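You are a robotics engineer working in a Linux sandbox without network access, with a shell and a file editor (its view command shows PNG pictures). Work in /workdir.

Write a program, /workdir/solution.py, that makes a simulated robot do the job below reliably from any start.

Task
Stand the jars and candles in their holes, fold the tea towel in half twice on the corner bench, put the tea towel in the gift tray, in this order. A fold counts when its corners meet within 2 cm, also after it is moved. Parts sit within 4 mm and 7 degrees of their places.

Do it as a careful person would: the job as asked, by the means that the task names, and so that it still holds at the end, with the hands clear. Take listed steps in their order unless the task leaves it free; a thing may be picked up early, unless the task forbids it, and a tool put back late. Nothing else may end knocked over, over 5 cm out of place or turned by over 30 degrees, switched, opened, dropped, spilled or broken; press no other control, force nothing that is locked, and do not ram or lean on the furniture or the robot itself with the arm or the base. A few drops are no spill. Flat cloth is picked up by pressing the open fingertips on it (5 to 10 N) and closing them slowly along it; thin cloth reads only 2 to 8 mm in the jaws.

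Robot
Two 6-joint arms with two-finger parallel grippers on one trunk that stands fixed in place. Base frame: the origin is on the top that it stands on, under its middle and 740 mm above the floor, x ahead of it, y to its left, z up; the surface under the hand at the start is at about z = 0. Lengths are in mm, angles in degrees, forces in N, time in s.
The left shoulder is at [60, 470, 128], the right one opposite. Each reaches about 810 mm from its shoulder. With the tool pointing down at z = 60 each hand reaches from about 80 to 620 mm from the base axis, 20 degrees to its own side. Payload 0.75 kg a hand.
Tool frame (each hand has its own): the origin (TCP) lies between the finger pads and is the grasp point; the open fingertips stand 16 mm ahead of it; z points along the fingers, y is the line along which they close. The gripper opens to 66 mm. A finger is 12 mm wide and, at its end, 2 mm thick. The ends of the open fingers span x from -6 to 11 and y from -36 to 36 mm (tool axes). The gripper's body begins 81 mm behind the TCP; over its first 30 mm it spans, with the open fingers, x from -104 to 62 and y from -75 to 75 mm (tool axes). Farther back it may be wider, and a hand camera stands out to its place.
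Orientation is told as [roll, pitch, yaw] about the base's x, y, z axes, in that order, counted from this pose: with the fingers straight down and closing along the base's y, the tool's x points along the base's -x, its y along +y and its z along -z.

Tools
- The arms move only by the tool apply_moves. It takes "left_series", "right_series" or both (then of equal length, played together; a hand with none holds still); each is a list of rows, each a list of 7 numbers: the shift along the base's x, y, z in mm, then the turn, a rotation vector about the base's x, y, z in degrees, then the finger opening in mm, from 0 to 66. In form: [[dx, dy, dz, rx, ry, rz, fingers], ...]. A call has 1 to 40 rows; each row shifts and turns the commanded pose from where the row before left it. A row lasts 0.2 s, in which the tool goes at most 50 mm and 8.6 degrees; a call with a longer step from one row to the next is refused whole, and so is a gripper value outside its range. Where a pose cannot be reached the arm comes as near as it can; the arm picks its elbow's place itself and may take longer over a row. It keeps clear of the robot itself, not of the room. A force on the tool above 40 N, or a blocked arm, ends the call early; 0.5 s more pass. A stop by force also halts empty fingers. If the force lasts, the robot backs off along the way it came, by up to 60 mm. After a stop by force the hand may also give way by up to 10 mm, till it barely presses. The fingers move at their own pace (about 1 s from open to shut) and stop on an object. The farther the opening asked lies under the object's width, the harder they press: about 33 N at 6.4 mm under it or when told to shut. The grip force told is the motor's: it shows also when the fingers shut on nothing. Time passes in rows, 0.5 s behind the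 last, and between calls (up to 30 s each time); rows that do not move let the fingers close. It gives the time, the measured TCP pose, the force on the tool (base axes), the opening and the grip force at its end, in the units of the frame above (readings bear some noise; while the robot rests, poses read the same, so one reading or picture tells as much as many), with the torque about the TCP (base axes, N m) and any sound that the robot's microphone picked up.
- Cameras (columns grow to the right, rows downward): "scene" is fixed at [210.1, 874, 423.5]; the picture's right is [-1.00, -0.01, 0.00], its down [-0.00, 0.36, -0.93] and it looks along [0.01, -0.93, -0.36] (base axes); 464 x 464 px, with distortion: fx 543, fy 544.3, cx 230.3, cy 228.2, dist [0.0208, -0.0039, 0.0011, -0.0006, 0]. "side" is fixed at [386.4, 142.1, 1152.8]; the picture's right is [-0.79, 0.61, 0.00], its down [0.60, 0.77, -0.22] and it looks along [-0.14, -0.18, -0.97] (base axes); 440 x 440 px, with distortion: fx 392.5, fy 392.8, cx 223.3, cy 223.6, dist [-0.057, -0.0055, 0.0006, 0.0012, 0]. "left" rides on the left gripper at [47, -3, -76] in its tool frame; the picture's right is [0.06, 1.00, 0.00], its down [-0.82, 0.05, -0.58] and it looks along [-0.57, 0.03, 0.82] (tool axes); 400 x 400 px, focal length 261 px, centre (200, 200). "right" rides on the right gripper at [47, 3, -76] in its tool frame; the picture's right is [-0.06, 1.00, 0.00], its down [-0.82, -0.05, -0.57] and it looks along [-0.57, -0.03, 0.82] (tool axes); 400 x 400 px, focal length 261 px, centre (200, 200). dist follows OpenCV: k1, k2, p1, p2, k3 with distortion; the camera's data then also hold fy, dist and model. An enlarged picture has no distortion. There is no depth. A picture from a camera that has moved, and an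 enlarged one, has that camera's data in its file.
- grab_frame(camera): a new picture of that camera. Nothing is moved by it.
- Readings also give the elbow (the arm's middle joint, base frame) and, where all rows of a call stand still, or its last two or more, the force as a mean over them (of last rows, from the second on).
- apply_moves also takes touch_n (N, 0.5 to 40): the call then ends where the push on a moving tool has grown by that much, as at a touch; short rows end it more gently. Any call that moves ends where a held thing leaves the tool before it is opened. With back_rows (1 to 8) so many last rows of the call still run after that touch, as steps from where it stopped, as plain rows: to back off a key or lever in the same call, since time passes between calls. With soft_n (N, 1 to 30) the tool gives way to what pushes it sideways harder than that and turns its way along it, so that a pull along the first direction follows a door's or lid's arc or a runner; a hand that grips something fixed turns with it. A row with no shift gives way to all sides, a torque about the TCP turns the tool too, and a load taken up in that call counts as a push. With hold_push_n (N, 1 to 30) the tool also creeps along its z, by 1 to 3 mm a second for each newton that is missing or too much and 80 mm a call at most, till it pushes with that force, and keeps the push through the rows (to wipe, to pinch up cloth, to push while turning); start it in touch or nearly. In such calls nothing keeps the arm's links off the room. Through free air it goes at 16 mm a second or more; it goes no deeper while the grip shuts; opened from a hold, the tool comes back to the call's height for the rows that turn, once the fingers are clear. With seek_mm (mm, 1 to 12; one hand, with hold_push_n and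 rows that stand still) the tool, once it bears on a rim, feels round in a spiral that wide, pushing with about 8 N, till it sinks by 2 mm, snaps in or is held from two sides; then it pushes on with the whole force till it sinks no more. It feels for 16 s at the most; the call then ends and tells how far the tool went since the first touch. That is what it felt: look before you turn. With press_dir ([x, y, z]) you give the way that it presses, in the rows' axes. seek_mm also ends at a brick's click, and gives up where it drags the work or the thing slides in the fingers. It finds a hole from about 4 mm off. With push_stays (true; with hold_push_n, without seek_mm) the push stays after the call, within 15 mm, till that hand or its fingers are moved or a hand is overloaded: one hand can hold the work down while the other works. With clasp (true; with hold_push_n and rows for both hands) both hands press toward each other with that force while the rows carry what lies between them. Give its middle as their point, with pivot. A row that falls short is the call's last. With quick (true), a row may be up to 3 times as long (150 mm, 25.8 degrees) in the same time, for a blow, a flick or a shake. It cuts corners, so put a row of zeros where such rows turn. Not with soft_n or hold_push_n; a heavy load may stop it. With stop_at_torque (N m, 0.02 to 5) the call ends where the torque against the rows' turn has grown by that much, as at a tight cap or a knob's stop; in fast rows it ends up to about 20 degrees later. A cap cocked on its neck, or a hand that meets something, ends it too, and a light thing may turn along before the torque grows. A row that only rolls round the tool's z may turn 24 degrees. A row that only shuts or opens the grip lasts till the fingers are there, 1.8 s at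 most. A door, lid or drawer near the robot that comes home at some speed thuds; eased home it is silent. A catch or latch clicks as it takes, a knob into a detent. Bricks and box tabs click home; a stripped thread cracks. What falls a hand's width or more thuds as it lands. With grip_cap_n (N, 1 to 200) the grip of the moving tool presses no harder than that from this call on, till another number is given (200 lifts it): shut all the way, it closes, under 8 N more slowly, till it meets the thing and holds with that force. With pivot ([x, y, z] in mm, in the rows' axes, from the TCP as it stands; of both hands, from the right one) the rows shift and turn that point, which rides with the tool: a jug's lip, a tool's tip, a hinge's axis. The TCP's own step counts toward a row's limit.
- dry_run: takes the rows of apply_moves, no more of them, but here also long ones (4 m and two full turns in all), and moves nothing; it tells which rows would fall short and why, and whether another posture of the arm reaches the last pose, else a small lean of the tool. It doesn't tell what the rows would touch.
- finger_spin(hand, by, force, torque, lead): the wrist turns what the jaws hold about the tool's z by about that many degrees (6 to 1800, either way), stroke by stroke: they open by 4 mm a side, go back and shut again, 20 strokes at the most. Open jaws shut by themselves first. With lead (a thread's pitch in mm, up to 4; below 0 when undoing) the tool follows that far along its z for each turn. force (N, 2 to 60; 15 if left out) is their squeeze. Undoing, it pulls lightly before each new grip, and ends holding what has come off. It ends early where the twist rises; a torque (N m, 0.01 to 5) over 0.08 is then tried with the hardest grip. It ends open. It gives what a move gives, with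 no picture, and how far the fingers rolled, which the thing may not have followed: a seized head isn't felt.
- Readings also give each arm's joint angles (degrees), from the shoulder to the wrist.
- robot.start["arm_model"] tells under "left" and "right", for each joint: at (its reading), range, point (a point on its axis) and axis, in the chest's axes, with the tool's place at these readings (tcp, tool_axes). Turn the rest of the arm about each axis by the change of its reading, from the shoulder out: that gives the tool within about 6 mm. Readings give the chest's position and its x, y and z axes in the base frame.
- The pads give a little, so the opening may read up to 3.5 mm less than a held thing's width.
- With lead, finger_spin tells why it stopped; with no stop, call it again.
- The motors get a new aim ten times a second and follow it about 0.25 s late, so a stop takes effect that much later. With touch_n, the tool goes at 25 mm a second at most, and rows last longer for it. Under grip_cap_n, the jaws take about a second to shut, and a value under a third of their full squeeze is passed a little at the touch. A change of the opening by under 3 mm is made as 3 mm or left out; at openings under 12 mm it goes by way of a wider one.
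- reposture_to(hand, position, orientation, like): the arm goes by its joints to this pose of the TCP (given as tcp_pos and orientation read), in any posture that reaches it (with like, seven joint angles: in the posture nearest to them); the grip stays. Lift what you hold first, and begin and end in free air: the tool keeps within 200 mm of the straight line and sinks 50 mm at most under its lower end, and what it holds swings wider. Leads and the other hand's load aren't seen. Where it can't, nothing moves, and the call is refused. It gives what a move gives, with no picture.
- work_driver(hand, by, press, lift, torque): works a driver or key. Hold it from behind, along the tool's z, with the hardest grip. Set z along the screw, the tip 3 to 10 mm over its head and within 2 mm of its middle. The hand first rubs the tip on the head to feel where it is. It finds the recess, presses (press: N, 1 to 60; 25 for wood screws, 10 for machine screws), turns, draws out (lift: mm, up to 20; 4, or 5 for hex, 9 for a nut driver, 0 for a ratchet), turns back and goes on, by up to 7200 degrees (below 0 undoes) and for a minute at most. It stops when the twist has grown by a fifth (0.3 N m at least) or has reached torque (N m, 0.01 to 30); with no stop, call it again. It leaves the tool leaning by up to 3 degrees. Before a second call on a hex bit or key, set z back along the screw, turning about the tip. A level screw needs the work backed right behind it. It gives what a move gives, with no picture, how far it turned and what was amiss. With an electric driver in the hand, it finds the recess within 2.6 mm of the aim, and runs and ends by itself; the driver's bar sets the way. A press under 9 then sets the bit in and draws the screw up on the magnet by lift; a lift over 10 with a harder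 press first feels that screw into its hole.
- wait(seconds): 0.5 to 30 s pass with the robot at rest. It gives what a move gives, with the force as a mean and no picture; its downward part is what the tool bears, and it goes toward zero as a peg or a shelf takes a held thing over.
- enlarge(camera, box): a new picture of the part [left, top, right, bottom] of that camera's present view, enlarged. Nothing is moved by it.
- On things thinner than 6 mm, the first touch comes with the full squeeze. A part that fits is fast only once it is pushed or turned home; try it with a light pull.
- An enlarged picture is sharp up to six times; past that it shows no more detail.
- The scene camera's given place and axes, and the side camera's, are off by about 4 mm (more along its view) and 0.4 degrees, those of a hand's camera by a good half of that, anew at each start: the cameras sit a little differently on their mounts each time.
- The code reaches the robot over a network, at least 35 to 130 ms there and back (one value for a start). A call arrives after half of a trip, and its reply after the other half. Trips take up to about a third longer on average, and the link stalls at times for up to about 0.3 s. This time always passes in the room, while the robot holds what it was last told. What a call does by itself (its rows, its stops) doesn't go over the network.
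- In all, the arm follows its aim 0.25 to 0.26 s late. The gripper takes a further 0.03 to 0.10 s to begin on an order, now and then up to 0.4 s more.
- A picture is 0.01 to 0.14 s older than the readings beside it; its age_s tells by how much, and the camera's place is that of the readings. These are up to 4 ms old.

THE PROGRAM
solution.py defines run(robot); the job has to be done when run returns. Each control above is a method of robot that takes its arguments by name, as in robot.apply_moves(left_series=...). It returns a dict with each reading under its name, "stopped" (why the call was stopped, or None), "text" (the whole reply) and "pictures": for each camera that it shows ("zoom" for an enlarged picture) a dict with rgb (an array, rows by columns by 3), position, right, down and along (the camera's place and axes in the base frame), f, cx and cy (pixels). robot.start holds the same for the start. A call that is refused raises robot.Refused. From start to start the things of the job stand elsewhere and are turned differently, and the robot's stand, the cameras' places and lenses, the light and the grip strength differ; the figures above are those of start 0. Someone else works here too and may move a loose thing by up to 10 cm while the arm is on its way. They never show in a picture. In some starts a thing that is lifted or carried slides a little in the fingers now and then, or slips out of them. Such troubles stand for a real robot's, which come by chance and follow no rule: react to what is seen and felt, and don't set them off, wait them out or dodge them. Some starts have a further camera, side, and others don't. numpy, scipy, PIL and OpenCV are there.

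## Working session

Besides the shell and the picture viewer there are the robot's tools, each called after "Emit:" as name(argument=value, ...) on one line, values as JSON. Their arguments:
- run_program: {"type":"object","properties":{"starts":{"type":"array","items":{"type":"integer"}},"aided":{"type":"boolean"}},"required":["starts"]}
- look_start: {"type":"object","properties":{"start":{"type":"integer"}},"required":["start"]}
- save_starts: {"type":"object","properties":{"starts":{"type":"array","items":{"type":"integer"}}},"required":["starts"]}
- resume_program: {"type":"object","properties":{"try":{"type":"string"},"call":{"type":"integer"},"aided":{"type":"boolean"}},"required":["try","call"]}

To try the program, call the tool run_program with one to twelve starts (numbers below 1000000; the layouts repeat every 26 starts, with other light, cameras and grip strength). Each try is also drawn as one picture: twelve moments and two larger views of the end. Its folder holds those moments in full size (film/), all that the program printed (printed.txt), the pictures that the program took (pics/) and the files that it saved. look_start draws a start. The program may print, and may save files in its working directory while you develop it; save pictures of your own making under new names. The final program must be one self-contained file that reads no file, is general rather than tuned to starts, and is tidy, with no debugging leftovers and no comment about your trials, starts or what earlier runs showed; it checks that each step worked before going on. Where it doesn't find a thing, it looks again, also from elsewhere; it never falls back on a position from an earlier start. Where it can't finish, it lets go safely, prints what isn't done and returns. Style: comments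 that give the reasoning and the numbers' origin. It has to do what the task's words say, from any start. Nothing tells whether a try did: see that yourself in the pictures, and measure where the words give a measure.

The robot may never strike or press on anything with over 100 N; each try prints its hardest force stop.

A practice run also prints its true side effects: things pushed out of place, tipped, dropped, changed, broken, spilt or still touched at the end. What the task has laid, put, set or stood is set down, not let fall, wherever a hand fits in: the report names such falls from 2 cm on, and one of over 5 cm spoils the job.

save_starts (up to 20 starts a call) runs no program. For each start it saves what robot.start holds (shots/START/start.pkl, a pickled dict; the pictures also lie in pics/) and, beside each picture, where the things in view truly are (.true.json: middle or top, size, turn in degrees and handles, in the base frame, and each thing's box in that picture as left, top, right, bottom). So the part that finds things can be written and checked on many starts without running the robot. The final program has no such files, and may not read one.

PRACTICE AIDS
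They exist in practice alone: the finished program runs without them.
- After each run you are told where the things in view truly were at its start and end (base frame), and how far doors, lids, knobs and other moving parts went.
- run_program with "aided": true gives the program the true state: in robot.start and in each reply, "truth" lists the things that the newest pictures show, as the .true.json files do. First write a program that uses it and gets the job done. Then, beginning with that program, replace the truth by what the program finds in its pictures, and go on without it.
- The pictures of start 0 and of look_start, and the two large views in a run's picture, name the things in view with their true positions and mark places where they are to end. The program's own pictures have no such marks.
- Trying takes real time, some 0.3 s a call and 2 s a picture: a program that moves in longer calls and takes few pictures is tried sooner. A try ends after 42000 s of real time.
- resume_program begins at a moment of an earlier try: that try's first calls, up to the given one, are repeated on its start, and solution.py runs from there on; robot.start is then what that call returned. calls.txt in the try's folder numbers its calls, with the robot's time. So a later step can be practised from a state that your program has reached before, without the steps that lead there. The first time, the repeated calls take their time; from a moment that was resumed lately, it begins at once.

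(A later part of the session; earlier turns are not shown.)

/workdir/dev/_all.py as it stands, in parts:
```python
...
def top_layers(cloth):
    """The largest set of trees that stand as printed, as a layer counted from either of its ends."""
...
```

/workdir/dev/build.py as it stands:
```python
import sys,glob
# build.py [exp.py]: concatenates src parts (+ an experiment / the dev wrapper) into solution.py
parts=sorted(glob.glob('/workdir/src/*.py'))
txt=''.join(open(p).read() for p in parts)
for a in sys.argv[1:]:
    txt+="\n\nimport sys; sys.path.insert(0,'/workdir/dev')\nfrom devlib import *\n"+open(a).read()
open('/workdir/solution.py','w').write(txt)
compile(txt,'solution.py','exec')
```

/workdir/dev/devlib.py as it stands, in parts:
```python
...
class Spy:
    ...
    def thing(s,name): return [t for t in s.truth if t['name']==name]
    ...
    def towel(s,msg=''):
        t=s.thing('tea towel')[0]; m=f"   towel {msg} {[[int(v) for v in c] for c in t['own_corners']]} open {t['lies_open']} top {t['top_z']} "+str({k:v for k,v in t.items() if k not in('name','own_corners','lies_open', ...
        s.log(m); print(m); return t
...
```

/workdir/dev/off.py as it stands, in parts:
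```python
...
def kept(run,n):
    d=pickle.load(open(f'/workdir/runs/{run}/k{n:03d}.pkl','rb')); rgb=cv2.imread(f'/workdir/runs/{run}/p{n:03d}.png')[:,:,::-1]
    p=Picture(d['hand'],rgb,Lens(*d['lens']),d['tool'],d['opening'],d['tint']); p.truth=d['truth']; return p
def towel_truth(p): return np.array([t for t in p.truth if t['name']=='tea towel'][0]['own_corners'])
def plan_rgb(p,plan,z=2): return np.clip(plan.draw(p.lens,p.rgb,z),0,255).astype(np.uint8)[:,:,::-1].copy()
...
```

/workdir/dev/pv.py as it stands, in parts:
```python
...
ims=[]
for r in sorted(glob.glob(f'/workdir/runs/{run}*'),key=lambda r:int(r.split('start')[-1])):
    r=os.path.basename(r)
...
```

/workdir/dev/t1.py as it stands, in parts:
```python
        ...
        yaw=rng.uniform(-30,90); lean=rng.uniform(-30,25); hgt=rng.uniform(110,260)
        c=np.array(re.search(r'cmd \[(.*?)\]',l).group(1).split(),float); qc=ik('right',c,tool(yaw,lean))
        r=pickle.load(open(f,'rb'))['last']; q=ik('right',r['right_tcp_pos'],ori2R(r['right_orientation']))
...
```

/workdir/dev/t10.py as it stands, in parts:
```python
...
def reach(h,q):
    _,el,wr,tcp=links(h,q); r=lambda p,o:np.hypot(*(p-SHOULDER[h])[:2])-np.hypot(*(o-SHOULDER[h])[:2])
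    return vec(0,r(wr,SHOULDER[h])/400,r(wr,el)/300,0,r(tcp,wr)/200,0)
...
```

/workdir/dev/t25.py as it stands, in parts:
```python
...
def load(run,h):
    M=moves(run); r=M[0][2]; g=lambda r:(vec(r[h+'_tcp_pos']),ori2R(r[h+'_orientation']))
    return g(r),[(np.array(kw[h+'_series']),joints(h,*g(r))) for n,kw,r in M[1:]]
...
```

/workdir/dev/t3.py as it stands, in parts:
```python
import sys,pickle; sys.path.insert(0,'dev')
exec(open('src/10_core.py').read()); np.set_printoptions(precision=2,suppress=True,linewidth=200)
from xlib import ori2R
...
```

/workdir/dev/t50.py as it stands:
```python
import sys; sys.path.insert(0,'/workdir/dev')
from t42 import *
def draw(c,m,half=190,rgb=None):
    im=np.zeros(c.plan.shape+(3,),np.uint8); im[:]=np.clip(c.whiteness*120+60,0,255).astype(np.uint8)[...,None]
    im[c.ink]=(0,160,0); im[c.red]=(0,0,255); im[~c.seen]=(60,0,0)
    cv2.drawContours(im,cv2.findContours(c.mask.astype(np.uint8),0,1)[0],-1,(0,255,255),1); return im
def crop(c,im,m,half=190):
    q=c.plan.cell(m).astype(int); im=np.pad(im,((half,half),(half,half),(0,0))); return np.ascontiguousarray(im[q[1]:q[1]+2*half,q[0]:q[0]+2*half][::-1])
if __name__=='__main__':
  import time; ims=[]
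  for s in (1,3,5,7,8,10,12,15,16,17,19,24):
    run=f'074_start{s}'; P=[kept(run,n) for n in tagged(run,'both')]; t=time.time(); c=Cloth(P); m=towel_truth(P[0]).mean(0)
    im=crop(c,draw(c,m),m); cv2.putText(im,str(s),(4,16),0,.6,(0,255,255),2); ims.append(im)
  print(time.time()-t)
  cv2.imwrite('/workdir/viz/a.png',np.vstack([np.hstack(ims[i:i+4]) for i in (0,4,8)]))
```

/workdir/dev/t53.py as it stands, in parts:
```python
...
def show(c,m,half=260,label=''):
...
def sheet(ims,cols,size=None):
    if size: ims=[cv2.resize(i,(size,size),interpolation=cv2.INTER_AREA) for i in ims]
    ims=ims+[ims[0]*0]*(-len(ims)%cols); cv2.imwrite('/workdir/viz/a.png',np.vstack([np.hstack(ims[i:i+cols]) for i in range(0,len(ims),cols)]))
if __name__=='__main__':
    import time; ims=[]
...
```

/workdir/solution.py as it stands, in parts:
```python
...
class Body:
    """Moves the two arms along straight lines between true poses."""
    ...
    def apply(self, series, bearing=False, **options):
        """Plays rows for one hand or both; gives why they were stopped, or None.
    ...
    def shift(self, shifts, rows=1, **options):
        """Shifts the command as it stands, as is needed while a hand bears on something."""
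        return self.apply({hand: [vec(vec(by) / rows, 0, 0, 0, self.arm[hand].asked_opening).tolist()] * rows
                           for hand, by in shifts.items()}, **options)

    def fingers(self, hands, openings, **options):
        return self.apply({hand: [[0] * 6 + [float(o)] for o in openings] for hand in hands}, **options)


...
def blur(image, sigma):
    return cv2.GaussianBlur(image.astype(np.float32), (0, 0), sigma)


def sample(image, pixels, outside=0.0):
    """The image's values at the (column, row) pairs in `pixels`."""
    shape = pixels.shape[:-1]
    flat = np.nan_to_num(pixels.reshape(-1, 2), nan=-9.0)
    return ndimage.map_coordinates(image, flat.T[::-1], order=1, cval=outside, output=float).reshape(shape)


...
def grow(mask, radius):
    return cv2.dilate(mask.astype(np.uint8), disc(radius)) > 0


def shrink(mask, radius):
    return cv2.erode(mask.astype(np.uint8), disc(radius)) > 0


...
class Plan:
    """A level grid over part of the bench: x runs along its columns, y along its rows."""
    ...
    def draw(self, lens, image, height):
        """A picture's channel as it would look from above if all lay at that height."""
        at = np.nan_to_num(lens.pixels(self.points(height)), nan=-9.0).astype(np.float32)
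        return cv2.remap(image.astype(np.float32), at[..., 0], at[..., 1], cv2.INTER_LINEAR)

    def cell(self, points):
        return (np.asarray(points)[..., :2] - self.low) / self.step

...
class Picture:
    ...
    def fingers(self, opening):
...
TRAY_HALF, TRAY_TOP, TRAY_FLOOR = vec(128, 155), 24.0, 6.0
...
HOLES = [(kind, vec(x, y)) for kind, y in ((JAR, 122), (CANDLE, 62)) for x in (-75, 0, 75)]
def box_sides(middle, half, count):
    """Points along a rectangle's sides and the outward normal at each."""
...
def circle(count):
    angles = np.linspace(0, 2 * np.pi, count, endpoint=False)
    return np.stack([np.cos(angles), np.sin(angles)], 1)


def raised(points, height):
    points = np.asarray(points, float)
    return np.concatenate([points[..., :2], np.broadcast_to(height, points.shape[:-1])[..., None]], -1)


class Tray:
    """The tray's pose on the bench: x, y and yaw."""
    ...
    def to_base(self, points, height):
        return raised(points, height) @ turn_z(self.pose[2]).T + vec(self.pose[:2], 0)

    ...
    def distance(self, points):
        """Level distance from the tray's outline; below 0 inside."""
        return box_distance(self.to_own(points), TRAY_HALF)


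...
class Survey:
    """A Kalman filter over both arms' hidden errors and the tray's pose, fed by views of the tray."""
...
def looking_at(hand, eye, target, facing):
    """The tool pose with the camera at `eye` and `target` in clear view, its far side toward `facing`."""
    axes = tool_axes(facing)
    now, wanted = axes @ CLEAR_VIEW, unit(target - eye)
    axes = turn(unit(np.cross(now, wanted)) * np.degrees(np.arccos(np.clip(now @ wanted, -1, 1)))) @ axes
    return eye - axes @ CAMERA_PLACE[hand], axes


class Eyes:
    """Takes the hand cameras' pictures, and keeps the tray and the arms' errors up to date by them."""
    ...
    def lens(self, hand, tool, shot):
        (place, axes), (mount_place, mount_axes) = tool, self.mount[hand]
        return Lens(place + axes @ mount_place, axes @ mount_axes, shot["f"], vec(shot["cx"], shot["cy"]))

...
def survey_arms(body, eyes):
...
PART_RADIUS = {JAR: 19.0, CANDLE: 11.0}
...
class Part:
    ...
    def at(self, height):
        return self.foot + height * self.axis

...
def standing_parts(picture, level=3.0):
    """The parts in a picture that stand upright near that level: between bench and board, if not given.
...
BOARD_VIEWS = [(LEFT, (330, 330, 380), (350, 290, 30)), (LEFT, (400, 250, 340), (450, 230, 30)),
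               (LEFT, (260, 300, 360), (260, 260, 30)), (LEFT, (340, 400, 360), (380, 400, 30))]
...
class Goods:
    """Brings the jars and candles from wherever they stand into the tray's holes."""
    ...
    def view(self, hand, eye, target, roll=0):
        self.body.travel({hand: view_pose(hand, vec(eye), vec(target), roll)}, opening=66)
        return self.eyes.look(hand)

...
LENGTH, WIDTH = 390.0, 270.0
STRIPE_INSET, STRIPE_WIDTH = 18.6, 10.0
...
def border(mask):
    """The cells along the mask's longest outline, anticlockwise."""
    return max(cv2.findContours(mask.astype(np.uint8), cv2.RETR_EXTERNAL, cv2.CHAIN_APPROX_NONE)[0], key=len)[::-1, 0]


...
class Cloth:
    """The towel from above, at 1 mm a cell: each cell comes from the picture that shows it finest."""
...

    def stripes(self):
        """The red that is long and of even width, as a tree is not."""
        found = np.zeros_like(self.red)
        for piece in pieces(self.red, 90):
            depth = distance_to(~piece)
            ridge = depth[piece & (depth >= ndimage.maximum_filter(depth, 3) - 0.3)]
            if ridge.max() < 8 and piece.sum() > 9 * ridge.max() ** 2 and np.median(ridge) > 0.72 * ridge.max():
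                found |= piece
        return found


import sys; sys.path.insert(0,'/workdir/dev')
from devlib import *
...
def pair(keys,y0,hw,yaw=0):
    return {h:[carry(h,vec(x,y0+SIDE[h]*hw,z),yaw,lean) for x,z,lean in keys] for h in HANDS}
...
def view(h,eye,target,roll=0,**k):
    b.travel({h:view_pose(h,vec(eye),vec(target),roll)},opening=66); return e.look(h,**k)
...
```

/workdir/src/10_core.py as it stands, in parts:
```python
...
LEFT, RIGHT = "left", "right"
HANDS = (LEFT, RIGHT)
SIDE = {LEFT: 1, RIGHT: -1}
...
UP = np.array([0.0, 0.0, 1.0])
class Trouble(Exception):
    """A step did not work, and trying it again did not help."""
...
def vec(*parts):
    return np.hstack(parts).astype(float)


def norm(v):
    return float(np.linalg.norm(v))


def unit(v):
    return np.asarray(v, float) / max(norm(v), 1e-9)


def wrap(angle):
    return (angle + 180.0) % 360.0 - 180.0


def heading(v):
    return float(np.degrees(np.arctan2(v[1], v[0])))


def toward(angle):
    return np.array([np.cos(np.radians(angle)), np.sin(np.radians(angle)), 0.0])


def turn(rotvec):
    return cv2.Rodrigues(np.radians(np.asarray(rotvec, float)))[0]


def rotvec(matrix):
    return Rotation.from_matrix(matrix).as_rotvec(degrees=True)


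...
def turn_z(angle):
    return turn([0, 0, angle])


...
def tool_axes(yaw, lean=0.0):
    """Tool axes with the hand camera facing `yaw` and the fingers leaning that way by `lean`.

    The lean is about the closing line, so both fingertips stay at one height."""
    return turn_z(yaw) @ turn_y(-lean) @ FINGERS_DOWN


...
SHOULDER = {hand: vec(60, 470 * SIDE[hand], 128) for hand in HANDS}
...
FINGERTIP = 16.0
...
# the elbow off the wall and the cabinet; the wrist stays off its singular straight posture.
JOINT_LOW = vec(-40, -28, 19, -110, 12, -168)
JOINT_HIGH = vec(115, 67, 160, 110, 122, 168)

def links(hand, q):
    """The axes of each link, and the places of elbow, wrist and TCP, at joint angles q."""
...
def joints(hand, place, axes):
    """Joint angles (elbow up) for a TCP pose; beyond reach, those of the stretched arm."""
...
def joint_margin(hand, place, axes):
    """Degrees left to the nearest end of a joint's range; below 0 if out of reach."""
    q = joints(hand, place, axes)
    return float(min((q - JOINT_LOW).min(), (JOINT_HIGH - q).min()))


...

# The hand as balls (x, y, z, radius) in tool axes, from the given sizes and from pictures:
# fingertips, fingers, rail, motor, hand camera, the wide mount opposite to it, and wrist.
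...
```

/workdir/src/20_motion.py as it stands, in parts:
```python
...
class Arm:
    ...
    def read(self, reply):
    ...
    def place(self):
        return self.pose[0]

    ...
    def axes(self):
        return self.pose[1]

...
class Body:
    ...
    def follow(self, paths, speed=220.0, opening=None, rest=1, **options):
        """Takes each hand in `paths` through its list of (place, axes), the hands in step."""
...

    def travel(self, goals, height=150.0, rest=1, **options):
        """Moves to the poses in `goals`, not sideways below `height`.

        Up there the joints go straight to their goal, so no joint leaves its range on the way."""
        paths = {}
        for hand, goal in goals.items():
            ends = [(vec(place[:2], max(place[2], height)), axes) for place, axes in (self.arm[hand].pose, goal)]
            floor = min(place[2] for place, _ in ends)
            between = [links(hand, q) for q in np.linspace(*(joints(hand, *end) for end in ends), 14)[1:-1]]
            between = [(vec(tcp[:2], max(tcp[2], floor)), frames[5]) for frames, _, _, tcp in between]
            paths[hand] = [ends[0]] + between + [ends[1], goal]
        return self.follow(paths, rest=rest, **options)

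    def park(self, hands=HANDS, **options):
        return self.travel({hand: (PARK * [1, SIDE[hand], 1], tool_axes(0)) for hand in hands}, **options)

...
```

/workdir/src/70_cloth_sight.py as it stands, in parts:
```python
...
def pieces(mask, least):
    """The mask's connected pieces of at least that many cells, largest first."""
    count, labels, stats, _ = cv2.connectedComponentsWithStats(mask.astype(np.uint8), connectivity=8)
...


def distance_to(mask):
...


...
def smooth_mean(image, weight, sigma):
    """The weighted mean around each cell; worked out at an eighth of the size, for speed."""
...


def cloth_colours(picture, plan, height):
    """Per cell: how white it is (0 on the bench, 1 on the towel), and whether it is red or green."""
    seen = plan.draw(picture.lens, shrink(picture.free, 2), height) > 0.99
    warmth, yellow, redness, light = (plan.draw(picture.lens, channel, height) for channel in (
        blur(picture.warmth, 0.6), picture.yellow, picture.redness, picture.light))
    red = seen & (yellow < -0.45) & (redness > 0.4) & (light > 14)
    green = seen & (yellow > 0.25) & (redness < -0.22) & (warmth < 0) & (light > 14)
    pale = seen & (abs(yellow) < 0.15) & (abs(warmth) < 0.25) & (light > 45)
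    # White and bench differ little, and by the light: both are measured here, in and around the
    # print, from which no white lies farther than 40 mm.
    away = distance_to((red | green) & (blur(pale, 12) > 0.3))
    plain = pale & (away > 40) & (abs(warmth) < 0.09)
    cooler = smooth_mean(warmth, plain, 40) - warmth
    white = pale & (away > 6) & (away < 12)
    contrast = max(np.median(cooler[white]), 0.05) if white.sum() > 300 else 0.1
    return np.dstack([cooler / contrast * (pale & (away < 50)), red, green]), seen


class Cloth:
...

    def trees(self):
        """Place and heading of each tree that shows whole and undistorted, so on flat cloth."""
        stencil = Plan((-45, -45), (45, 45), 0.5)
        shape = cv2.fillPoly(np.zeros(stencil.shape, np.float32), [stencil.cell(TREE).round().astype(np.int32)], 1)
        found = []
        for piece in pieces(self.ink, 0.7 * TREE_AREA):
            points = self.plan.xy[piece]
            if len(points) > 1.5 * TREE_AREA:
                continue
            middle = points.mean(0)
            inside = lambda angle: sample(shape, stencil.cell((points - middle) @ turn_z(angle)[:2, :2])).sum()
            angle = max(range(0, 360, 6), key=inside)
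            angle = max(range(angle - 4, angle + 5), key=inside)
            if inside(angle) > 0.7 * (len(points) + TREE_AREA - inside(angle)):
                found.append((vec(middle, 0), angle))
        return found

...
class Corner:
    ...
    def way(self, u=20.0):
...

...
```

View /workdir/viz/a.png

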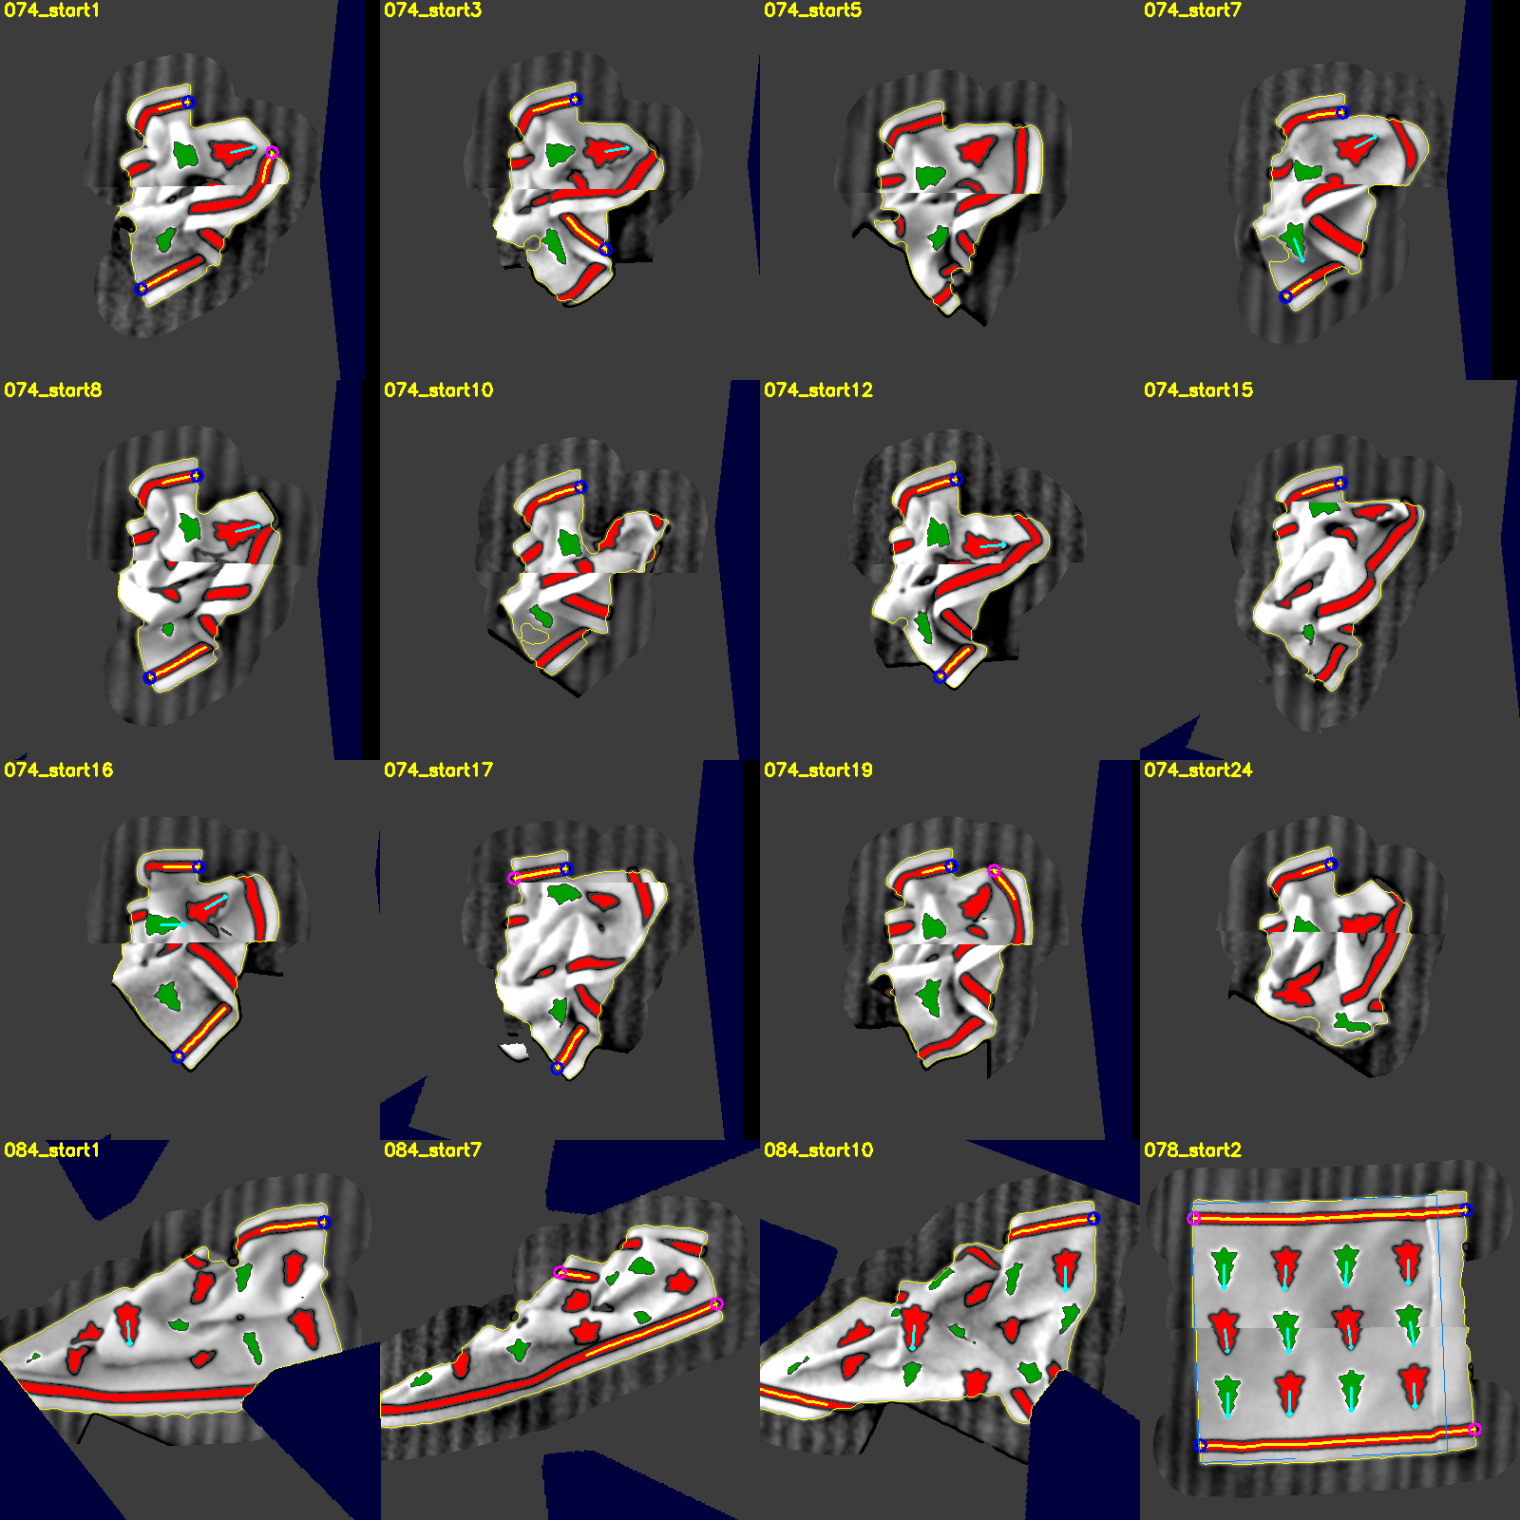

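```bash
cd /workdir; python3 - <<'E'
s=open('src/70_cloth_sight.py').read()
s=s.replace('''    plain = pale & (away > 40) & (abs(warmth) < 0.09)
    cooler = smooth_mean(warmth, plain, 40) - warmth
''','''    plain = pale & (away > 40) & (abs(warmth) < 0.09)
    cooler = smooth_mean(warmth, plain & (warmth > smooth_mean(warmth, plain, 40) - 0.04), 40) - warmth
''').replace("(pale & (away < 50))","(pale & (away < 75))").replace("from which no white lies farther than 40 mm","from which hardly any white lies farther than 40 mm")
s=s.replace('''    def trees(self):''','''    def stripes(self):
        """The red that has smooth sides, as a tree has not, or is longer than a tree."""
        found = np.zeros_like(self.red)
        for piece in pieces(self.red, 150):
            cells = np.argwhere(piece).astype(np.float32)
            _, sides, _ = cv2.minAreaRect(cells)
            thick = distance_to(~piece).max()
            if max(sides) > 58 or (max(sides) > 26 and thick < 8 and len(cells) > 1.45 * thick * max(sides)):
                found |= piece
        return found

    def trees(self):''')
open('src/70_cloth_sight.py','w').write(s)

s=open('src/10_core.py').read()
a=s.index("# The hand as balls")
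s=s[:a]+'''# The hand as balls (x, y, z, radius) in tool axes, from the given sizes and from pictures: one shut
# finger from its tip on; then the rail, motor, hand camera, the wide mount opposite to it, and wrist.
FINGER_BALLS = np.array([[4, 1, 8, 9], [2, 10, -15, 17], [-2, 17, -42, 25]], float)
HAND_BALLS = np.array([[-10, 55, -75, 38], [-10, -55, -75, 38], [-12, 0, -80, 38], [-15, 0, -115, 42],
                       [48, 0, -78, 18], [-65, 0, -120, 25], [-100, 0, -110, 28], [0, 0, -160, 45],
                       [0, 0, -200, 45]], float)
# The trunk: a post 100 mm high, and a mast that leans back from it.
TRUNK_BALLS = np.array([[0, 0, z, 52] for z in (10, 45, 80)] + [[-0.3 * z, 0, 100 + z, 28] for z in range(30, 500, 35)])


def arm_balls(hand, place, axes, opening):
    _, elbow, wrist, _ = links(hand, joints(hand, place, axes))
    finger = FINGER_BALLS + [0, opening / 2, 0, 0]
    own = np.vstack([finger, finger * [1, -1, 1, 1], HAND_BALLS])
    forearm = [vec(wrist + share * (elbow - wrist), 35) for share in np.linspace(0.15, 1, 7)]
    return np.vstack([np.c_[place + own[:, :3] @ axes.T, own[:, 3]], forearm])


def ball_gap(these, those):
    return float((np.linalg.norm(these[:, None, :3] - those[:, :3], axis=2) - these[:, 3:] - those[:, 3]).min())


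def clearance(poses, opening=66.0):
    """The least gap that arms in these poses leave to each other and to the trunk."""
    balls = [arm_balls(hand, *pose, opening) for hand, pose in poses.items()]
    return min(ball_gap(these, those) for these, those in combinations(balls + [TRUNK_BALLS], 2))
'''
s=s.replace("JOINT_LOW = vec(-40, -28, 19, -110, 12, -168)","JOINT_LOW = vec(-40, -28, 19, -130, 12, -168)").replace("JOINT_HIGH = vec(115, 67, 160, 110, 122, 168)","JOINT_HIGH = vec(115, 67, 160, 130, 122, 168)")
s=s.replace('''def norm(v):''','''def level(v):
    return vec(v[:2], 0)


def norm(v):''')
open('src/10_core.py','w').write(s)

s=open('src/20_motion.py').read()
a=s.index("    def travel(self"); b=s.index("    def park(")
s=s[:a]+'''    def route(self, hand, goal, height, spread):
        """Up to `height`, outward by `spread`, by the joints to the same beside the goal, and in to it."""
        ends = [(vec(place[:2], max(place[2], height)), axes) for place, axes in (self.arm[hand].pose, goal)]
        floor = min(place[2] for place, _ in ends)
        aside = [joints(hand, place + [0, SIDE[hand] * spread, 0], axes) for place, axes in ends]
        between = [links(hand, q) for q in np.linspace(*aside, 14)]
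        between = [(vec(tcp[:2], max(tcp[2], floor)), frames[5]) for frames, _, _, tcp in between]
        return [ends[0]] + between + [ends[1], goal]

    def travel(self, goals, height=150.0, **options):
        """Moves to the poses in `goals`, not sideways below `height`, and keeps the arms apart.

        Up there the joints go straight to their goal, so no joint leaves its range on the way."""
        still = {hand: self.arm[hand].pose for hand in HANDS if hand not in goals}
        for spread, lift in ((0, 0), (70, 0), (150, 0), (150, 120), (240, 120)):
            paths = {hand: self.route(hand, goal, height + lift, spread) for hand, goal in goals.items()}
            gaps = [clearance({**still, **dict(zip(paths, poses))}, 40) for poses in zip(*paths.values())]
            if min(gaps) >= min(20, gaps[0] - 3, gaps[-1] - 3):
                return self.follow(paths, **options)
        raise Trouble("the arms are in each other's way")

'''+s[b:]
open('src/20_motion.py','w').write(s)
E
grep -n "level" src/55_parts_sight.py src/60_parts.py | head -20; sed -n 1,20p src/55_parts_sight.py; cat exp/g1.py | head -30; grep -l "325" exp/*.py runs/04[3-8]*/solution.py 2>/dev/null | head
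```

```text
src/55_parts_sight.py:78:def standing_parts(picture, level=3.0):
src/55_parts_sight.py:79:    """The parts in a picture that stand upright near that level: between bench and board, if not given.
src/55_parts_sight.py:86:    spots = picture.lens.on_level(np.argwhere(gold)[:, ::-1], 60)
src/55_parts_sight.py:93:            return np.mean([cv2.filter2D(plan.draw(picture.lens, mask, level + height), -1, inner / inner.sum())
src/55_parts_sight.py:102:            rough = vec(plan.place(cell), level)
src/60_parts.py:64:    def pick(self, hand, part, others, level=3.0):
src/60_parts.py:71:            seen = standing_parts(self.eyes.look(hand), level)


# ---------------------------------------------------------------- seeing jars and candles

PART_RADIUS = {JAR: 19.0, CANDLE: 11.0}
PART_HEIGHT = {JAR: 54.0, CANDLE: 70.0}
# The golden stretch of each part, measured in pictures: the jar's lid and the candle's wax.
GOLDEN = {JAR: (45.0, 54.0), CANDLE: (0.0, 64.6)}
GOLDEN_RADIUS = {JAR: 18.0, CANDLE: 10.9}


class Part:
    """A jar or a candle: the middle of its foot, and its axis."""

    def __init__(self, kind, foot, axis=UP):
        self.kind, self.foot, self.axis = kind, vec(foot), unit(axis)
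        self.radius, self.height = PART_RADIUS[kind], PART_HEIGHT[kind]

    def at(self, height):
        return self.foot + height * self.axis
def both_views(x0,y0):
    b.travel({h:looking_at(h,vec(x0-60,y0+SIDE[h]*130,380),vec(x0+60,y0+SIDE[h]*70,0),180-15*SIDE[h]) for h in HANDS},opening=66,height=150)
    return [e.look(h) for h in HANDS]
def run(robot):
    setup(robot); C=corners(); m=C.mean(0); S.tag='both'
    both_views(310,float(np.clip(m[1],-30,150))); S.tag='zoom'
    for h in HANDS: e.look(h,[vec(m[:2],0)],170)
    S.tag='top'; b.park([RIGHT]); view(LEFT,(m[0]-60,m[1]+60,330),(m[0],m[1],0),points=[vec(m[:2],0)],margin=170)
    S.tag='board'; view(LEFT,(330,330,380),(350,290,30)); b.park()
    S.towel(); print(S.clock, e.tray.pose)
runs/046_start2/solution.py
```

```bash
cd /workdir; sed -i 's/^def level(v):/def on_bench(v):/' src/10_core.py; sed -n '/^def run/,$p' runs/046_start2/solution.py | tail -22 | cut -c1-260
cat > src/75_site.py <<'E'


# ---------------------------------------------------------------- the room left for the towel

# The nearest wall seen stands 640 mm ahead. The board's rim is 10 mm high; a candle on it or in
# its hole reaches up to 80 mm.
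WALL_X, BOARD_TOP, PARTS_TOP = 640.0, 10.0, 80.0


def rectangle(middle, angle, half, count=12):
    return vec(middle[:2], 0) + raised(box_sides(0, vec(half), count)[0] / 0.975, 0) @ turn_z(angle).T


class Site:
    """What the towel and the hands have to keep clear of: tray, board, parts, trunk and wall."""

    def __init__(self, eyes):
        self.eyes = eyes
        self.plan = Plan((0, -100), (660, 620), 2.0)
        self.board = np.zeros(self.plan.shape, bool)
        self.from_board = np.full(self.plan.shape, 500.0)
        self.loose_parts = []

    def notice(self, picture):
        """Marks the board where the picture shows its tan, and clears it where it shows bench or towel."""
        seen = self.plan.draw(picture.lens, shrink(picture.free & (picture.light > 35), 2), BOARD_TOP) > 0.99
        warmth = self.plan.draw(picture.lens, blur(picture.warmth, 1.0), BOARD_TOP)
        yellow = self.plan.draw(picture.lens, picture.yellow, BOARD_TOP)
        tan = seen & (warmth > 0.11) & (yellow > -0.12) & (self.eyes.tray.distance(self.plan.xy) > 150)
        board = self.board & ~(seen & (warmth < 0.07)) | tan
        for piece in pieces(grow(shrink(board, 3), 3), 1000)[:1]:
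            hull = cv2.convexHull(border(piece))
            self.board = cv2.fillConvexPoly(np.zeros(self.plan.shape, np.uint8), hull, 1) > 0
            self.from_board = distance_to(self.board) - distance_to(~self.board)
            self.from_board *= self.plan.step

    def board_gap(self, points):
        return sample(self.from_board, self.plan.cell(points), 300.0)

    def gap(self, points):
        """Level distance to the nearest thing. Cloth may brush the board, which is low and empty."""
        points = np.asarray(points)
        return np.min([self.eyes.tray.distance(points), self.board_gap(points) + 6, WALL_X - points[..., 0],
                       np.linalg.norm(points[..., :2], axis=-1) - 55], axis=0)

    def room(self, hand, pose, opening):
        """The least gap that an arm in this pose leaves to any of these things."""
        balls, tray = arm_balls(hand, *pose, opening), self.eyes.tray
        places, radii = balls[:, :3], balls[:, 3]
        tall = [(tray.to_base(at, 0), PART_RADIUS[kind]) for kind, at in HOLES]
        tall += [(part.foot, part.radius + 5) for part in self.loose_parts]
        prisms = [(tray.distance(places), TRAY_TOP), (self.board_gap(places), BOARD_TOP)]
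        prisms += [(np.linalg.norm((places - foot)[:, :2], axis=1) - radius, PARTS_TOP) for foot, radius in tall]
        gaps = [np.hypot(np.maximum(beside, 0), np.maximum(places[:, 2] - top, 0)) - radii for beside, top in prisms]
        return min(np.min(gaps), (WALL_X - places[:, 0] - radii).min(), ball_gap(balls, TRUNK_BALLS))

    def best_ways(self, ways, opening):
        """Picks from each hand's list of (cost, poses) so that all is within reach and keeps clear.

        Gives the poses for each hand, and by how many mm or degrees the best choice still falls short."""
        def lack(hand, poses):
            return (max(2 - min(joint_margin(hand, *pose) for pose in poses), 0)
                    + max(5 - min(self.room(hand, pose, opening) for pose in poses), 0))

        ranked = [sorted(((cost + 10 * (short := lack(hand, poses)), short, poses) for cost, poses in options),
                         key=lambda way: way[0])[:20] for hand, options in ways.items()]
        best = (np.inf, np.inf, None)
        for choice in sorted(product(*ranked), key=lambda choice: sum(way[0] for way in choice)):
            cost, short = (sum(way[i] for way in choice) for i in (0, 1))
            if cost >= best[0]:
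                break
            paths = dict(zip(ways, (way[2] for way in choice)))
            close = max(10 - min(clearance(dict(zip(paths, poses)), opening) for poses in zip(*paths.values())), 0)
            best = min(best, (cost + 10 * close, short + close, paths), key=lambda entry: entry[0])
        return best[2], best[1]

    def lane(self):
        """The middle and heading of the roomiest place for the flat towel that both hands reach."""
        def score(place):
            y, angle = place
            gap = self.gap(rectangle((320, y), angle, (LENGTH / 2, WIDTH / 2))).min()
            return min(gap, 15) + 0.2 * min(gap, 45) - 0.1 * abs(y - 20) - 0.4 * abs(angle)

        y, angle = max(product(range(-60, 171, 4), range(-12, 13, 2)), key=score)
        return vec(320, y, 0), float(angle)
E
cat > src/80_spread.py <<'E'


# ---------------------------------------------------------------- handling cloth

# The middle of the fingertips' ends, in tool axes.
TIP = vec(3.7, 0, FINGERTIP)
# A grip sits this far inside a long edge, on the stripe.
GRIP_INSET = 21.0


def tip_at(place, axes):
    return vec(place) - axes @ TIP, axes


def lifted(pose, by):
    return pose[0] + by * UP, pose[1]


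def rolled(roll, line, axes):
    return turn(roll * line) @ axes


class ClothHands:
    """Looks at the towel, and presses, drags, pinches and carries it."""

    def __init__(self, body, eyes):
        self.body, self.eyes, self.site = body, eyes, Site(eyes)
        self.lane_middle, self.lane_angle = vec(320, 30, 0), 0.0

    def tip(self, hand):
        place, axes = self.body.arm[hand].pose
        return place + axes @ TIP

    def in_lane(self, along, across, height=0.0):
        return self.lane_middle + turn_z(self.lane_angle) @ vec(along, across, height)

    def look(self):
        """The whole towel, seen by both hands from above the lane, or from elsewhere if need be."""
        pictures = []
        for x, y in ((0, 0), (70, 0), (0, 130), (0, -130), (-70, 0), (0, -280)):
            middle = self.lane_middle + [x, y, 0]
            self.body.travel({hand: looking_at(hand, middle + [-70, 130 * SIDE[hand], 380],
                                               middle + [50, 70 * SIDE[hand], 0], 180 - 15 * SIDE[hand])
                              for hand in HANDS}, opening=66)
            pictures += [self.eyes.look(hand) for hand in HANDS]
            for picture in pictures[-2:]:
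                self.site.notice(picture)
            cloth = Cloth(pictures)
            if cloth.whole:
                return cloth
        raise Trouble("the tea towel is not to be seen")

    def touch_down(self, poses, opening, push, rows=3):
        """Sets the fingertips on the cloth from above, in one steady descent so that both bear."""
        body = self.body
        body.travel({hand: lifted(pose, 50) for hand, pose in poses.items()}, opening=opening, height=120)
        body.follow({hand: [lifted(pose, 16)] for hand, pose in poses.items()}, speed=100)
        body.follow({hand: [lifted(pose, -1)] for hand, pose in poses.items()}, speed=40, bearing=True)
        body.fingers(poses, [opening] * rows, hold_push_n=push)

    def lift_off(self, hands, by=50):
        # A push leaves the command some 20 mm below the fingertips.
        self.body.shift({hand: (by + 20) * UP for hand in hands}, rows=4)

    def glide(self, paths, step=14.0, **options):
        """Shifts and turns the commands as they stand, level, by the steps between the given poses."""
        rows = {hand: [] for hand in paths}
        for k in range(1, len(next(iter(paths.values())))):
            moves = {hand: vec(on_bench(path[k][0] - path[k - 1][0]), rotvec(path[k][1] @ path[k - 1][1].T))
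                     for hand, path in paths.items()}
            count = int(max(max(norm(move[:3]) / step, norm(move[3:]) / 6) for move in moves.values())) + 1
            for hand, move in moves.items():
                rows[hand] += [vec(move / count, self.body.arm[hand].asked_opening).tolist()] * count
        return self.body.apply(rows, **options)

    def drag(self, tracks, push=3):
        """Presses shut fingertips on the cloth and draws it along each hand's list of places."""
        ways = {hand: [(0.5 * lean + 0.1 * abs(wrap(yaw - heading(track[0] - SHOULDER[hand]))),
                        [tip_at(place, tool_axes(yaw, lean)) for place in track])
                       for yaw in range(0, 360, 20) for lean in (0, 15, 30)] for hand, track in tracks.items()}
        paths, short = self.site.best_ways(ways, 0)
        if short > 4:
            return False
        self.touch_down({hand: path[0] for hand, path in paths.items()}, 0, push, rows=2)
        self.glide(paths, hold_push_n=push)
        self.lift_off(paths)
        return True

    def pinch(self, poses, opening=44):
        """Gathers a ridge of cloth in each hand; steps of 4 mm make the jaws shut evenly."""
        self.touch_down(poses, opening, 8)
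        if self.body.fingers(poses, [*range(opening - 4, 11, -4), 0], hold_push_n=8):
            self.body.fingers(poses, [0, 0])
        return self.holding(poses)

    def holding(self, hands):
        return all(self.body.arm[hand].opening > 0.8 for hand in hands)

    def facing_poses(self, middle, angle, spans, roll=0.0):
        """Both hands facing each other about `middle`, leaning in as little as their reach allows.

        `spans` gives each fingertip's place along and across `angle`; `roll` tips the fingers along it."""
        poses = {}
        for hand in HANDS:
            place = middle + turn_z(angle) @ vec(spans[hand], 0)
            for lean in range(15, 70, 3):
                poses[hand] = tip_at(place, rolled(-roll, toward(angle + 90), tool_axes(angle - 90 * SIDE[hand], lean)))
                if joint_margin(hand, *poses[hand]) > 2:
                    break
        return poses

    def carry(self, steps, **options):
        return self.body.follow({hand: [poses[hand] for poses in steps] for hand in steps[0]}, **options)


# ---------------------------------------------------------------- spreading the towel out

def end_pairs(corners):
    """Pairs of open corners that belong to one end, the left hand's first; those with most stripe first."""
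    pairs = []
    for one, other in product(corners, corners):
        way, between = unit(one.way() + other.way()), other.at(0) - one.at(0)
        if (one.side > other.side and one.way() @ other.way() > 0.6 and abs(between @ way) < 90
                and 50 < between @ np.cross(UP, way) < WIDTH and min(one.length, other.length) >= 60):
            pairs.append((one, other) if between[1] < 0 else (other, one))
    return sorted(pairs, key=lambda pair: -sum(min(corner.length, 110) for corner in pair) - 0.1 * pair[0].at(0)[0])


class Spreader(ClothHands):
    """Draws the heap apart till one end lies open, hangs the towel from that end and lays it out."""

    def press_spot(self, cloth, direction, end):
        """Of the stripe that lies farthest toward `direction`, the spot that is farthest toward `end`."""
        usable = (distance_to(~cloth.mask) > 10) & (self.site.gap(cloth.plan.xy) > 12)
        for mask in (cloth.stripes() & usable, usable):
            stripes = [raised(cloth.plan.xy[piece], 0) for piece in pieces(mask, 60)]
            if stripes:
                points = max(stripes, key=lambda points: (points @ direction).max())
                points = points[points @ direction > (points @ direction).max() - 22]
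                return points[(points @ end).argmax()]
        raise Trouble("no part of the tea towel lies free on the bench")

    def track(self, start, goal):
        """A way for a fingertip from `start` to `goal` that bends round what is in between."""
        points = np.linspace(start, goal, 7)
        for point in points[1:]:
            for _ in range(40):
                if self.site.gap(point) < 32:
                    point += 3 * toward(max(range(0, 360, 20), key=lambda angle: self.site.gap(point + 5 * toward(angle))))
        return list(points)

    def pull_out(self, cloth, turn_number):
        """Pulls two extremes of the towel toward their corners of the lane, other ones at each turn."""
        u, v = toward(self.lane_angle), toward(self.lane_angle + 90)
        ends = [(1, -1), (1, 1), (-1, 1), (-1, -1)][turn_number % 4]
        along = np.ptp(cloth.rim @ u) > 300
        spots = {hand: self.press_spot(cloth, unit(SIDE[hand] * v + along * end * u), end * u)
                 for hand, end in zip(HANDS, ends)}
        goals = {hand: self.in_lane(170 * end, SIDE[hand] * (95 if ends[0] != ends[1] else 110))
                 for hand, end in zip(HANDS, ends)}
        tracks = {hand: self.track(spots[hand], goals[hand]) for hand in HANDS}
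        return self.drag(tracks) or any([self.drag({hand: tracks[hand]}) for hand in HANDS[:1]])

    def hang_out(self, pair):
        """Hangs the towel from a ridge near one end, so that it falls open, and lays it along the lane."""
        corners = dict(zip(HANDS, pair))
        grips = {hand: min(corner.length - 18, 70.0) for hand, corner in corners.items()}
        ways = {}
        for hand, corner in corners.items():
            place = corner.at(grips[hand], GRIP_INSET - STRIPE_INSET)
            yaw = heading(corner.way(grips[hand])) + 90 * corner.side
            ways[hand] = [(abs(lean - 12), [tip_at(place, tool_axes(yaw, lean))]) for lean in range(0, 46, 4)]
        paths, short = self.site.best_ways(ways, 44)
        if short > 4:
            return False
        if not self.pinch({hand: path[0] for hand, path in paths.items()}):
            self.body.fingers(HANDS, [44])
            self.lift_off(HANDS)
            return False
        self.lift_off(HANDS, 30)
        grip = np.mean(list(grips.values()))
        spans = {hand: (grip - grips[hand], SIDE[hand] * (WIDTH / 2 - GRIP_INSET + 1)) for hand in HANDS}
        hang, first = LENGTH - grip, -LENGTH / 2
        pose = lambda along, height: self.facing_poses(self.in_lane(along, 0, height), self.lane_angle, spans)
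        self.carry([pose(0, 0.7 * hang), pose(first, hang + 25)], speed=140, rest=4)
        # The hem touches down while the hands back off a little, so that it trails and does not tuck under.
        self.carry([pose(first + along * hang, 4 + height * hang)
                    for along, height in ((-0.08, 0.95), (0.05, 0.82), (0.38, 0.54), (0.77, 0.23), (1.02, 0.02))], speed=120)
        self.body.fingers(HANDS, [44])
        self.lift_off(HANDS)
        return True

    def flat_layer(self, cloth):
        """The towel from one end to beyond its middle, if that much of it lies flat and open."""
        for layer in top_layers(cloth):
            columns = layer.own[:, 0]
            if (columns < LENGTH * 0.65).sum() >= 11 and columns.max() < LENGTH and outline_fits(cloth, layer, 215):
                return layer
        return None

    def spread(self):
        pulls = 0
        for _ in range(14):
            cloth = self.look()
            self.lane_middle, self.lane_angle = self.site.lane()
            layer = self.flat_layer(cloth)
            if layer is not None:
                return layer
            if not any(self.hang_out(pair) for pair in end_pairs(cloth.corners())[:1]):
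                self.pull_out(cloth, pulls)
                pulls += 1
        raise Trouble("the tea towel cannot be spread out")


def outline_fits(cloth, layer, length):
    """Whether the towel's outline runs along the layer's end and, for that length, along its sides."""
    def cloth_at(out):
        along, across = np.arange(8, length, 6), np.linspace(8 - WIDTH / 2, WIDTH / 2 - 8, 40)
        return [cloth.at(cloth.mask, points) for points in (
            layer.at(-out, across), layer.at(along, WIDTH / 2 + out), layer.at(along, -WIDTH / 2 - out))]

    return min(side.mean() for side in cloth_at(-7)) > 0.95 and max(side.mean() for side in cloth_at(7)) < 0.15
E
cat > exp/base.py <<'E'
def startno(): return int(os.getcwd().split('start')[-1])
def setup(robot,cal=None):
    global S,b,e,L,R
    S=Spy(robot); b=Body(S); L,R=b.arm[LEFT],b.arm[RIGHT]
    if cal is None:
        e=Eyes(b); survey_arms(b,e); save_cal(); return
    st=pickle.load(open('/workdir/shots/0/start.pkl','rb'))
    e=Eyes.__new__(Eyes); e.body,e.robot=b,S; e.survey=Survey(b); _f=type('F',(),{'start':st}); e.room=Eyes(Body(_f)).room
    e.mount,e.tint,e.survey.covariance,tp,terms=pickle.load(open(f'/workdir/runs/{cal}_start{startno()}/cal.pkl','rb'))[:5]
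    e.survey.tray=Tray(tp); S.start=dict(S.start); S.start['pictures']={h:st['pictures'][h] for h in HANDS}
    for h in HANDS: b.arm[h].bias.terms=terms[h]
    save_cal()
def save_cal():
    pickle.dump((e.mount,e.tint,e.survey.covariance,e.tray.pose,{h:b.arm[h].bias.terms for h in HANDS}),open(f'cal.pkl','wb'))
def keep(pic):
    pickle.dump(dict(hand=pic.hand,lens=(pic.lens.place,pic.lens.axes,pic.lens.focal,pic.lens.centre),tool=pic.tool,opening=b.arm[pic.hand].opening,tint=pic.tint,truth=S.truth),open(f'k{S.np:03d}.pkl','wb')); pic.n=S.np; return pic
_look=Eyes.look
Eyes.look=lambda self,*a,**k: keep(_look(self,*a,**k))
def note(*a):
    with open('notes.txt','a') as f: print(f'#{S.n} t{S.clock:.0f}',*a,file=f)
def truth_line():
    try: C=S.corners()
    except Exception: return ''
    return ' '.join('(%d,%d,%d)'%tuple(c) for c in C)+' gaps '+str([int(norm(C[i]-C[j])) for i,j in((0,1),(3,2),(0,3),(1,2),(0,2),(1,3))])
_cinit=Cloth.__init__
def cinit(self,pictures,*a,**k):
    _cinit(self,pictures,*a,**k); note('LOOK',[p.n for p in pictures],truth_line())
Cloth.__init__=cinit
def short(v):
    if isinstance(v,dict): return '{'+', '.join(f'{str(k)[0]}:{short(x)}' for k,x in v.items())+'}'
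    if isinstance(v,(list,tuple)): return '['+short(v[0])+('..' if len(v)>2 else ',')+short(v[-1])+']' if len(v)>1 else '['+''.join(map(short,v))+']'
    if isinstance(v,np.ndarray): return '' if v.ndim>1 else '('+','.join('%.0f'%x for x in v)+')' if v.ndim else '%.1f'%v
    if isinstance(v,float): return '%.1f'%v
    if isinstance(v,Corner): return f'C{v.side}{short(v.at(0))}L{v.length:.0f}'
    if isinstance(v,Layer): return f'Layer{short(v.origin)}a{v.angle:.1f}n{len(v.own)}'
    return str(v) if isinstance(v,(int,str,bool,np.bool_,type(None))) else type(v).__name__
def spy(cls,*names):
    for name in names:
        def make(f,name=name):
            def g(self,*a,**k):
                r=f(self,*a,**k); note(name,*map(short,a),'->',short(r),'open',L.opening,R.opening); return r
            return g
        setattr(cls,name,make(getattr(cls,name)))
_apply=Body.apply
def apply_(self,*a,**k):
    r=_apply(self,*a,**k)
    if r: note('STOP',r[:90])
    return r
Body.apply=apply_
E
cat > exp/k1.py <<'E'
spy(ClothHands,'drag','pinch'); spy(Spreader,'hang_out','flat_layer'); spy(Site,'lane')
def run(robot):
    setup(robot,'074'); t=Spreader(b,e)
    p=Goods(b,e).view(*BOARD_VIEWS[0]); t.site.notice(p); t.site.loose_parts=standing_parts(p); t.lane_middle,t.lane_angle=t.site.lane()
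    try: t.spread()
    except Trouble as x: note('TROUBLE',x); print(x)
E
sed -i 's/for _ in range(14):/for _ in range(5):/' src/80_spread.py
cat > dev/looks.py <<'E'
# looks.py RUN [mode rgb|seg] [cols] [size] [first] [last] [starts]: the LOOKs of a run
from t53 import *
import os,re
def looks(r): return [(l.split()[0],[int(v) for v in re.search(r'\[(.*?)\]',l).group(1).split(',')]) for l in open(f'/workdir/runs/{r}/notes.txt') if ' LOOK ' in l]
def mosaic(P,m,half,size):
    plan=Plan(m[:2]-half,m[:2]+half,2*half/size); im=np.zeros(plan.shape+(3,),np.uint8); best=np.zeros(plan.shape)
    for p in P:
        o=plan.points(2)-p.lens.place; f=(plan.draw(p.lens,shrink(p.free,2),2)>.99)*p.lens.focal*abs(o[...,2])/(o**2).sum(2); im[f>best]=plan_rgb(p,plan)[f>best]; best=np.maximum(best,f)
    im=np.ascontiguousarray(im[:size,:size][::-1])
    try:
        for i,c in enumerate(towel_truth(P[-1])): q=plan.cell(c).astype(int); q=(int(q[0]),int(size-1-q[1])); cv2.circle(im,q,2,(255,0,0),1); cv2.putText(im,str(i),(q[0]+4,q[1]),0,.45,(255,0,0),1)
    except Exception: pass
    return im
if __name__=='__main__':
    a=sys.argv[1:]+[None]*8; run=a[0]; mode=a[1] or 'rgb'; cols=int(a[2] or 5); size=int(a[3] or 300); sl=slice(*[int(v) if v else None for v in (a[4] or ':').split(':')]); st=a[5] and a[5]!='all' and a[5].split(','); half=int(a[6] or 240); ims=[]
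    if os.path.exists('/workdir/viz/a.png'): os.remove('/workdir/viz/a.png')
    for r in sorted(glob.glob(f'/workdir/runs/{run}*'),key=lambda r:int(r.split('start')[-1])):
        r=os.path.basename(r)
        if st and r.split('start')[-1] not in st: continue
        row=[]
        for call,ns in looks(r)[sl]:
            P=[kept(r,n) for n in ns]; c=Cloth(P); m=c.middle if c.mask.any() else vec(320,0,0)
            im=mosaic(P,m,half,size) if mode=='rgb' else cv2.resize(show(c,m,half),(size,size),interpolation=cv2.INTER_AREA)
            cv2.putText(im,r[9:]+call,(4,14),0,.5,(0,255,255),2); row.append(im)
        ims+=row+([row[0]*0]*(-len(row)%cols) if len(row)>cols//2+1 else [])
    sheet(ims,cols)
E
python3 dev/build.py exp/base.py exp/k1.py; tail -2 runs/074_start1/calls.txt | cut -c1-150
```

```text
def run(robot):
    setup(robot,'010_start2'); C=corners(); y0=55
    d=toward(-3); n=toward(87); c0=vec(C[0][:2],0)-OFF
    mid,a,hw=ridge({LEFT:c0-85*d-24*n,RIGHT:c0-85*d-244*n}); hw-=1
    duogo([(mid+60*UP,a,0),((300,y0,200),0,0),((200,y0,325),0,0),((125,y0,325),0,0)],hw,speed=130,rest=4); S.zoomat('scene',(130,y0,170),200); S.towel()
    duogo([((100,y0,292),0,0),((140,y0,255),0,0),((240,y0,170),0,0),((360,y0,75),0,0),((460,y0,62),0,0),((470,y0,48),0,0),((425,y0,4),0,0)],hw,speed=110,rest=2); S.zoomat('scene',(400,y0,50),140); S.towel()
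    b.fingers(HANDS,[44]); up(HANDS); snap()
35 67.0 s grab_frame
36 69.0 s apply_moves
```

```bash
cd /workdir; sed -i "s/setup(robot,'074')/setup(robot)/" exp/k1.py; python3 dev/build.py exp/base.py exp/k1.py
```

```text
(no output)
```

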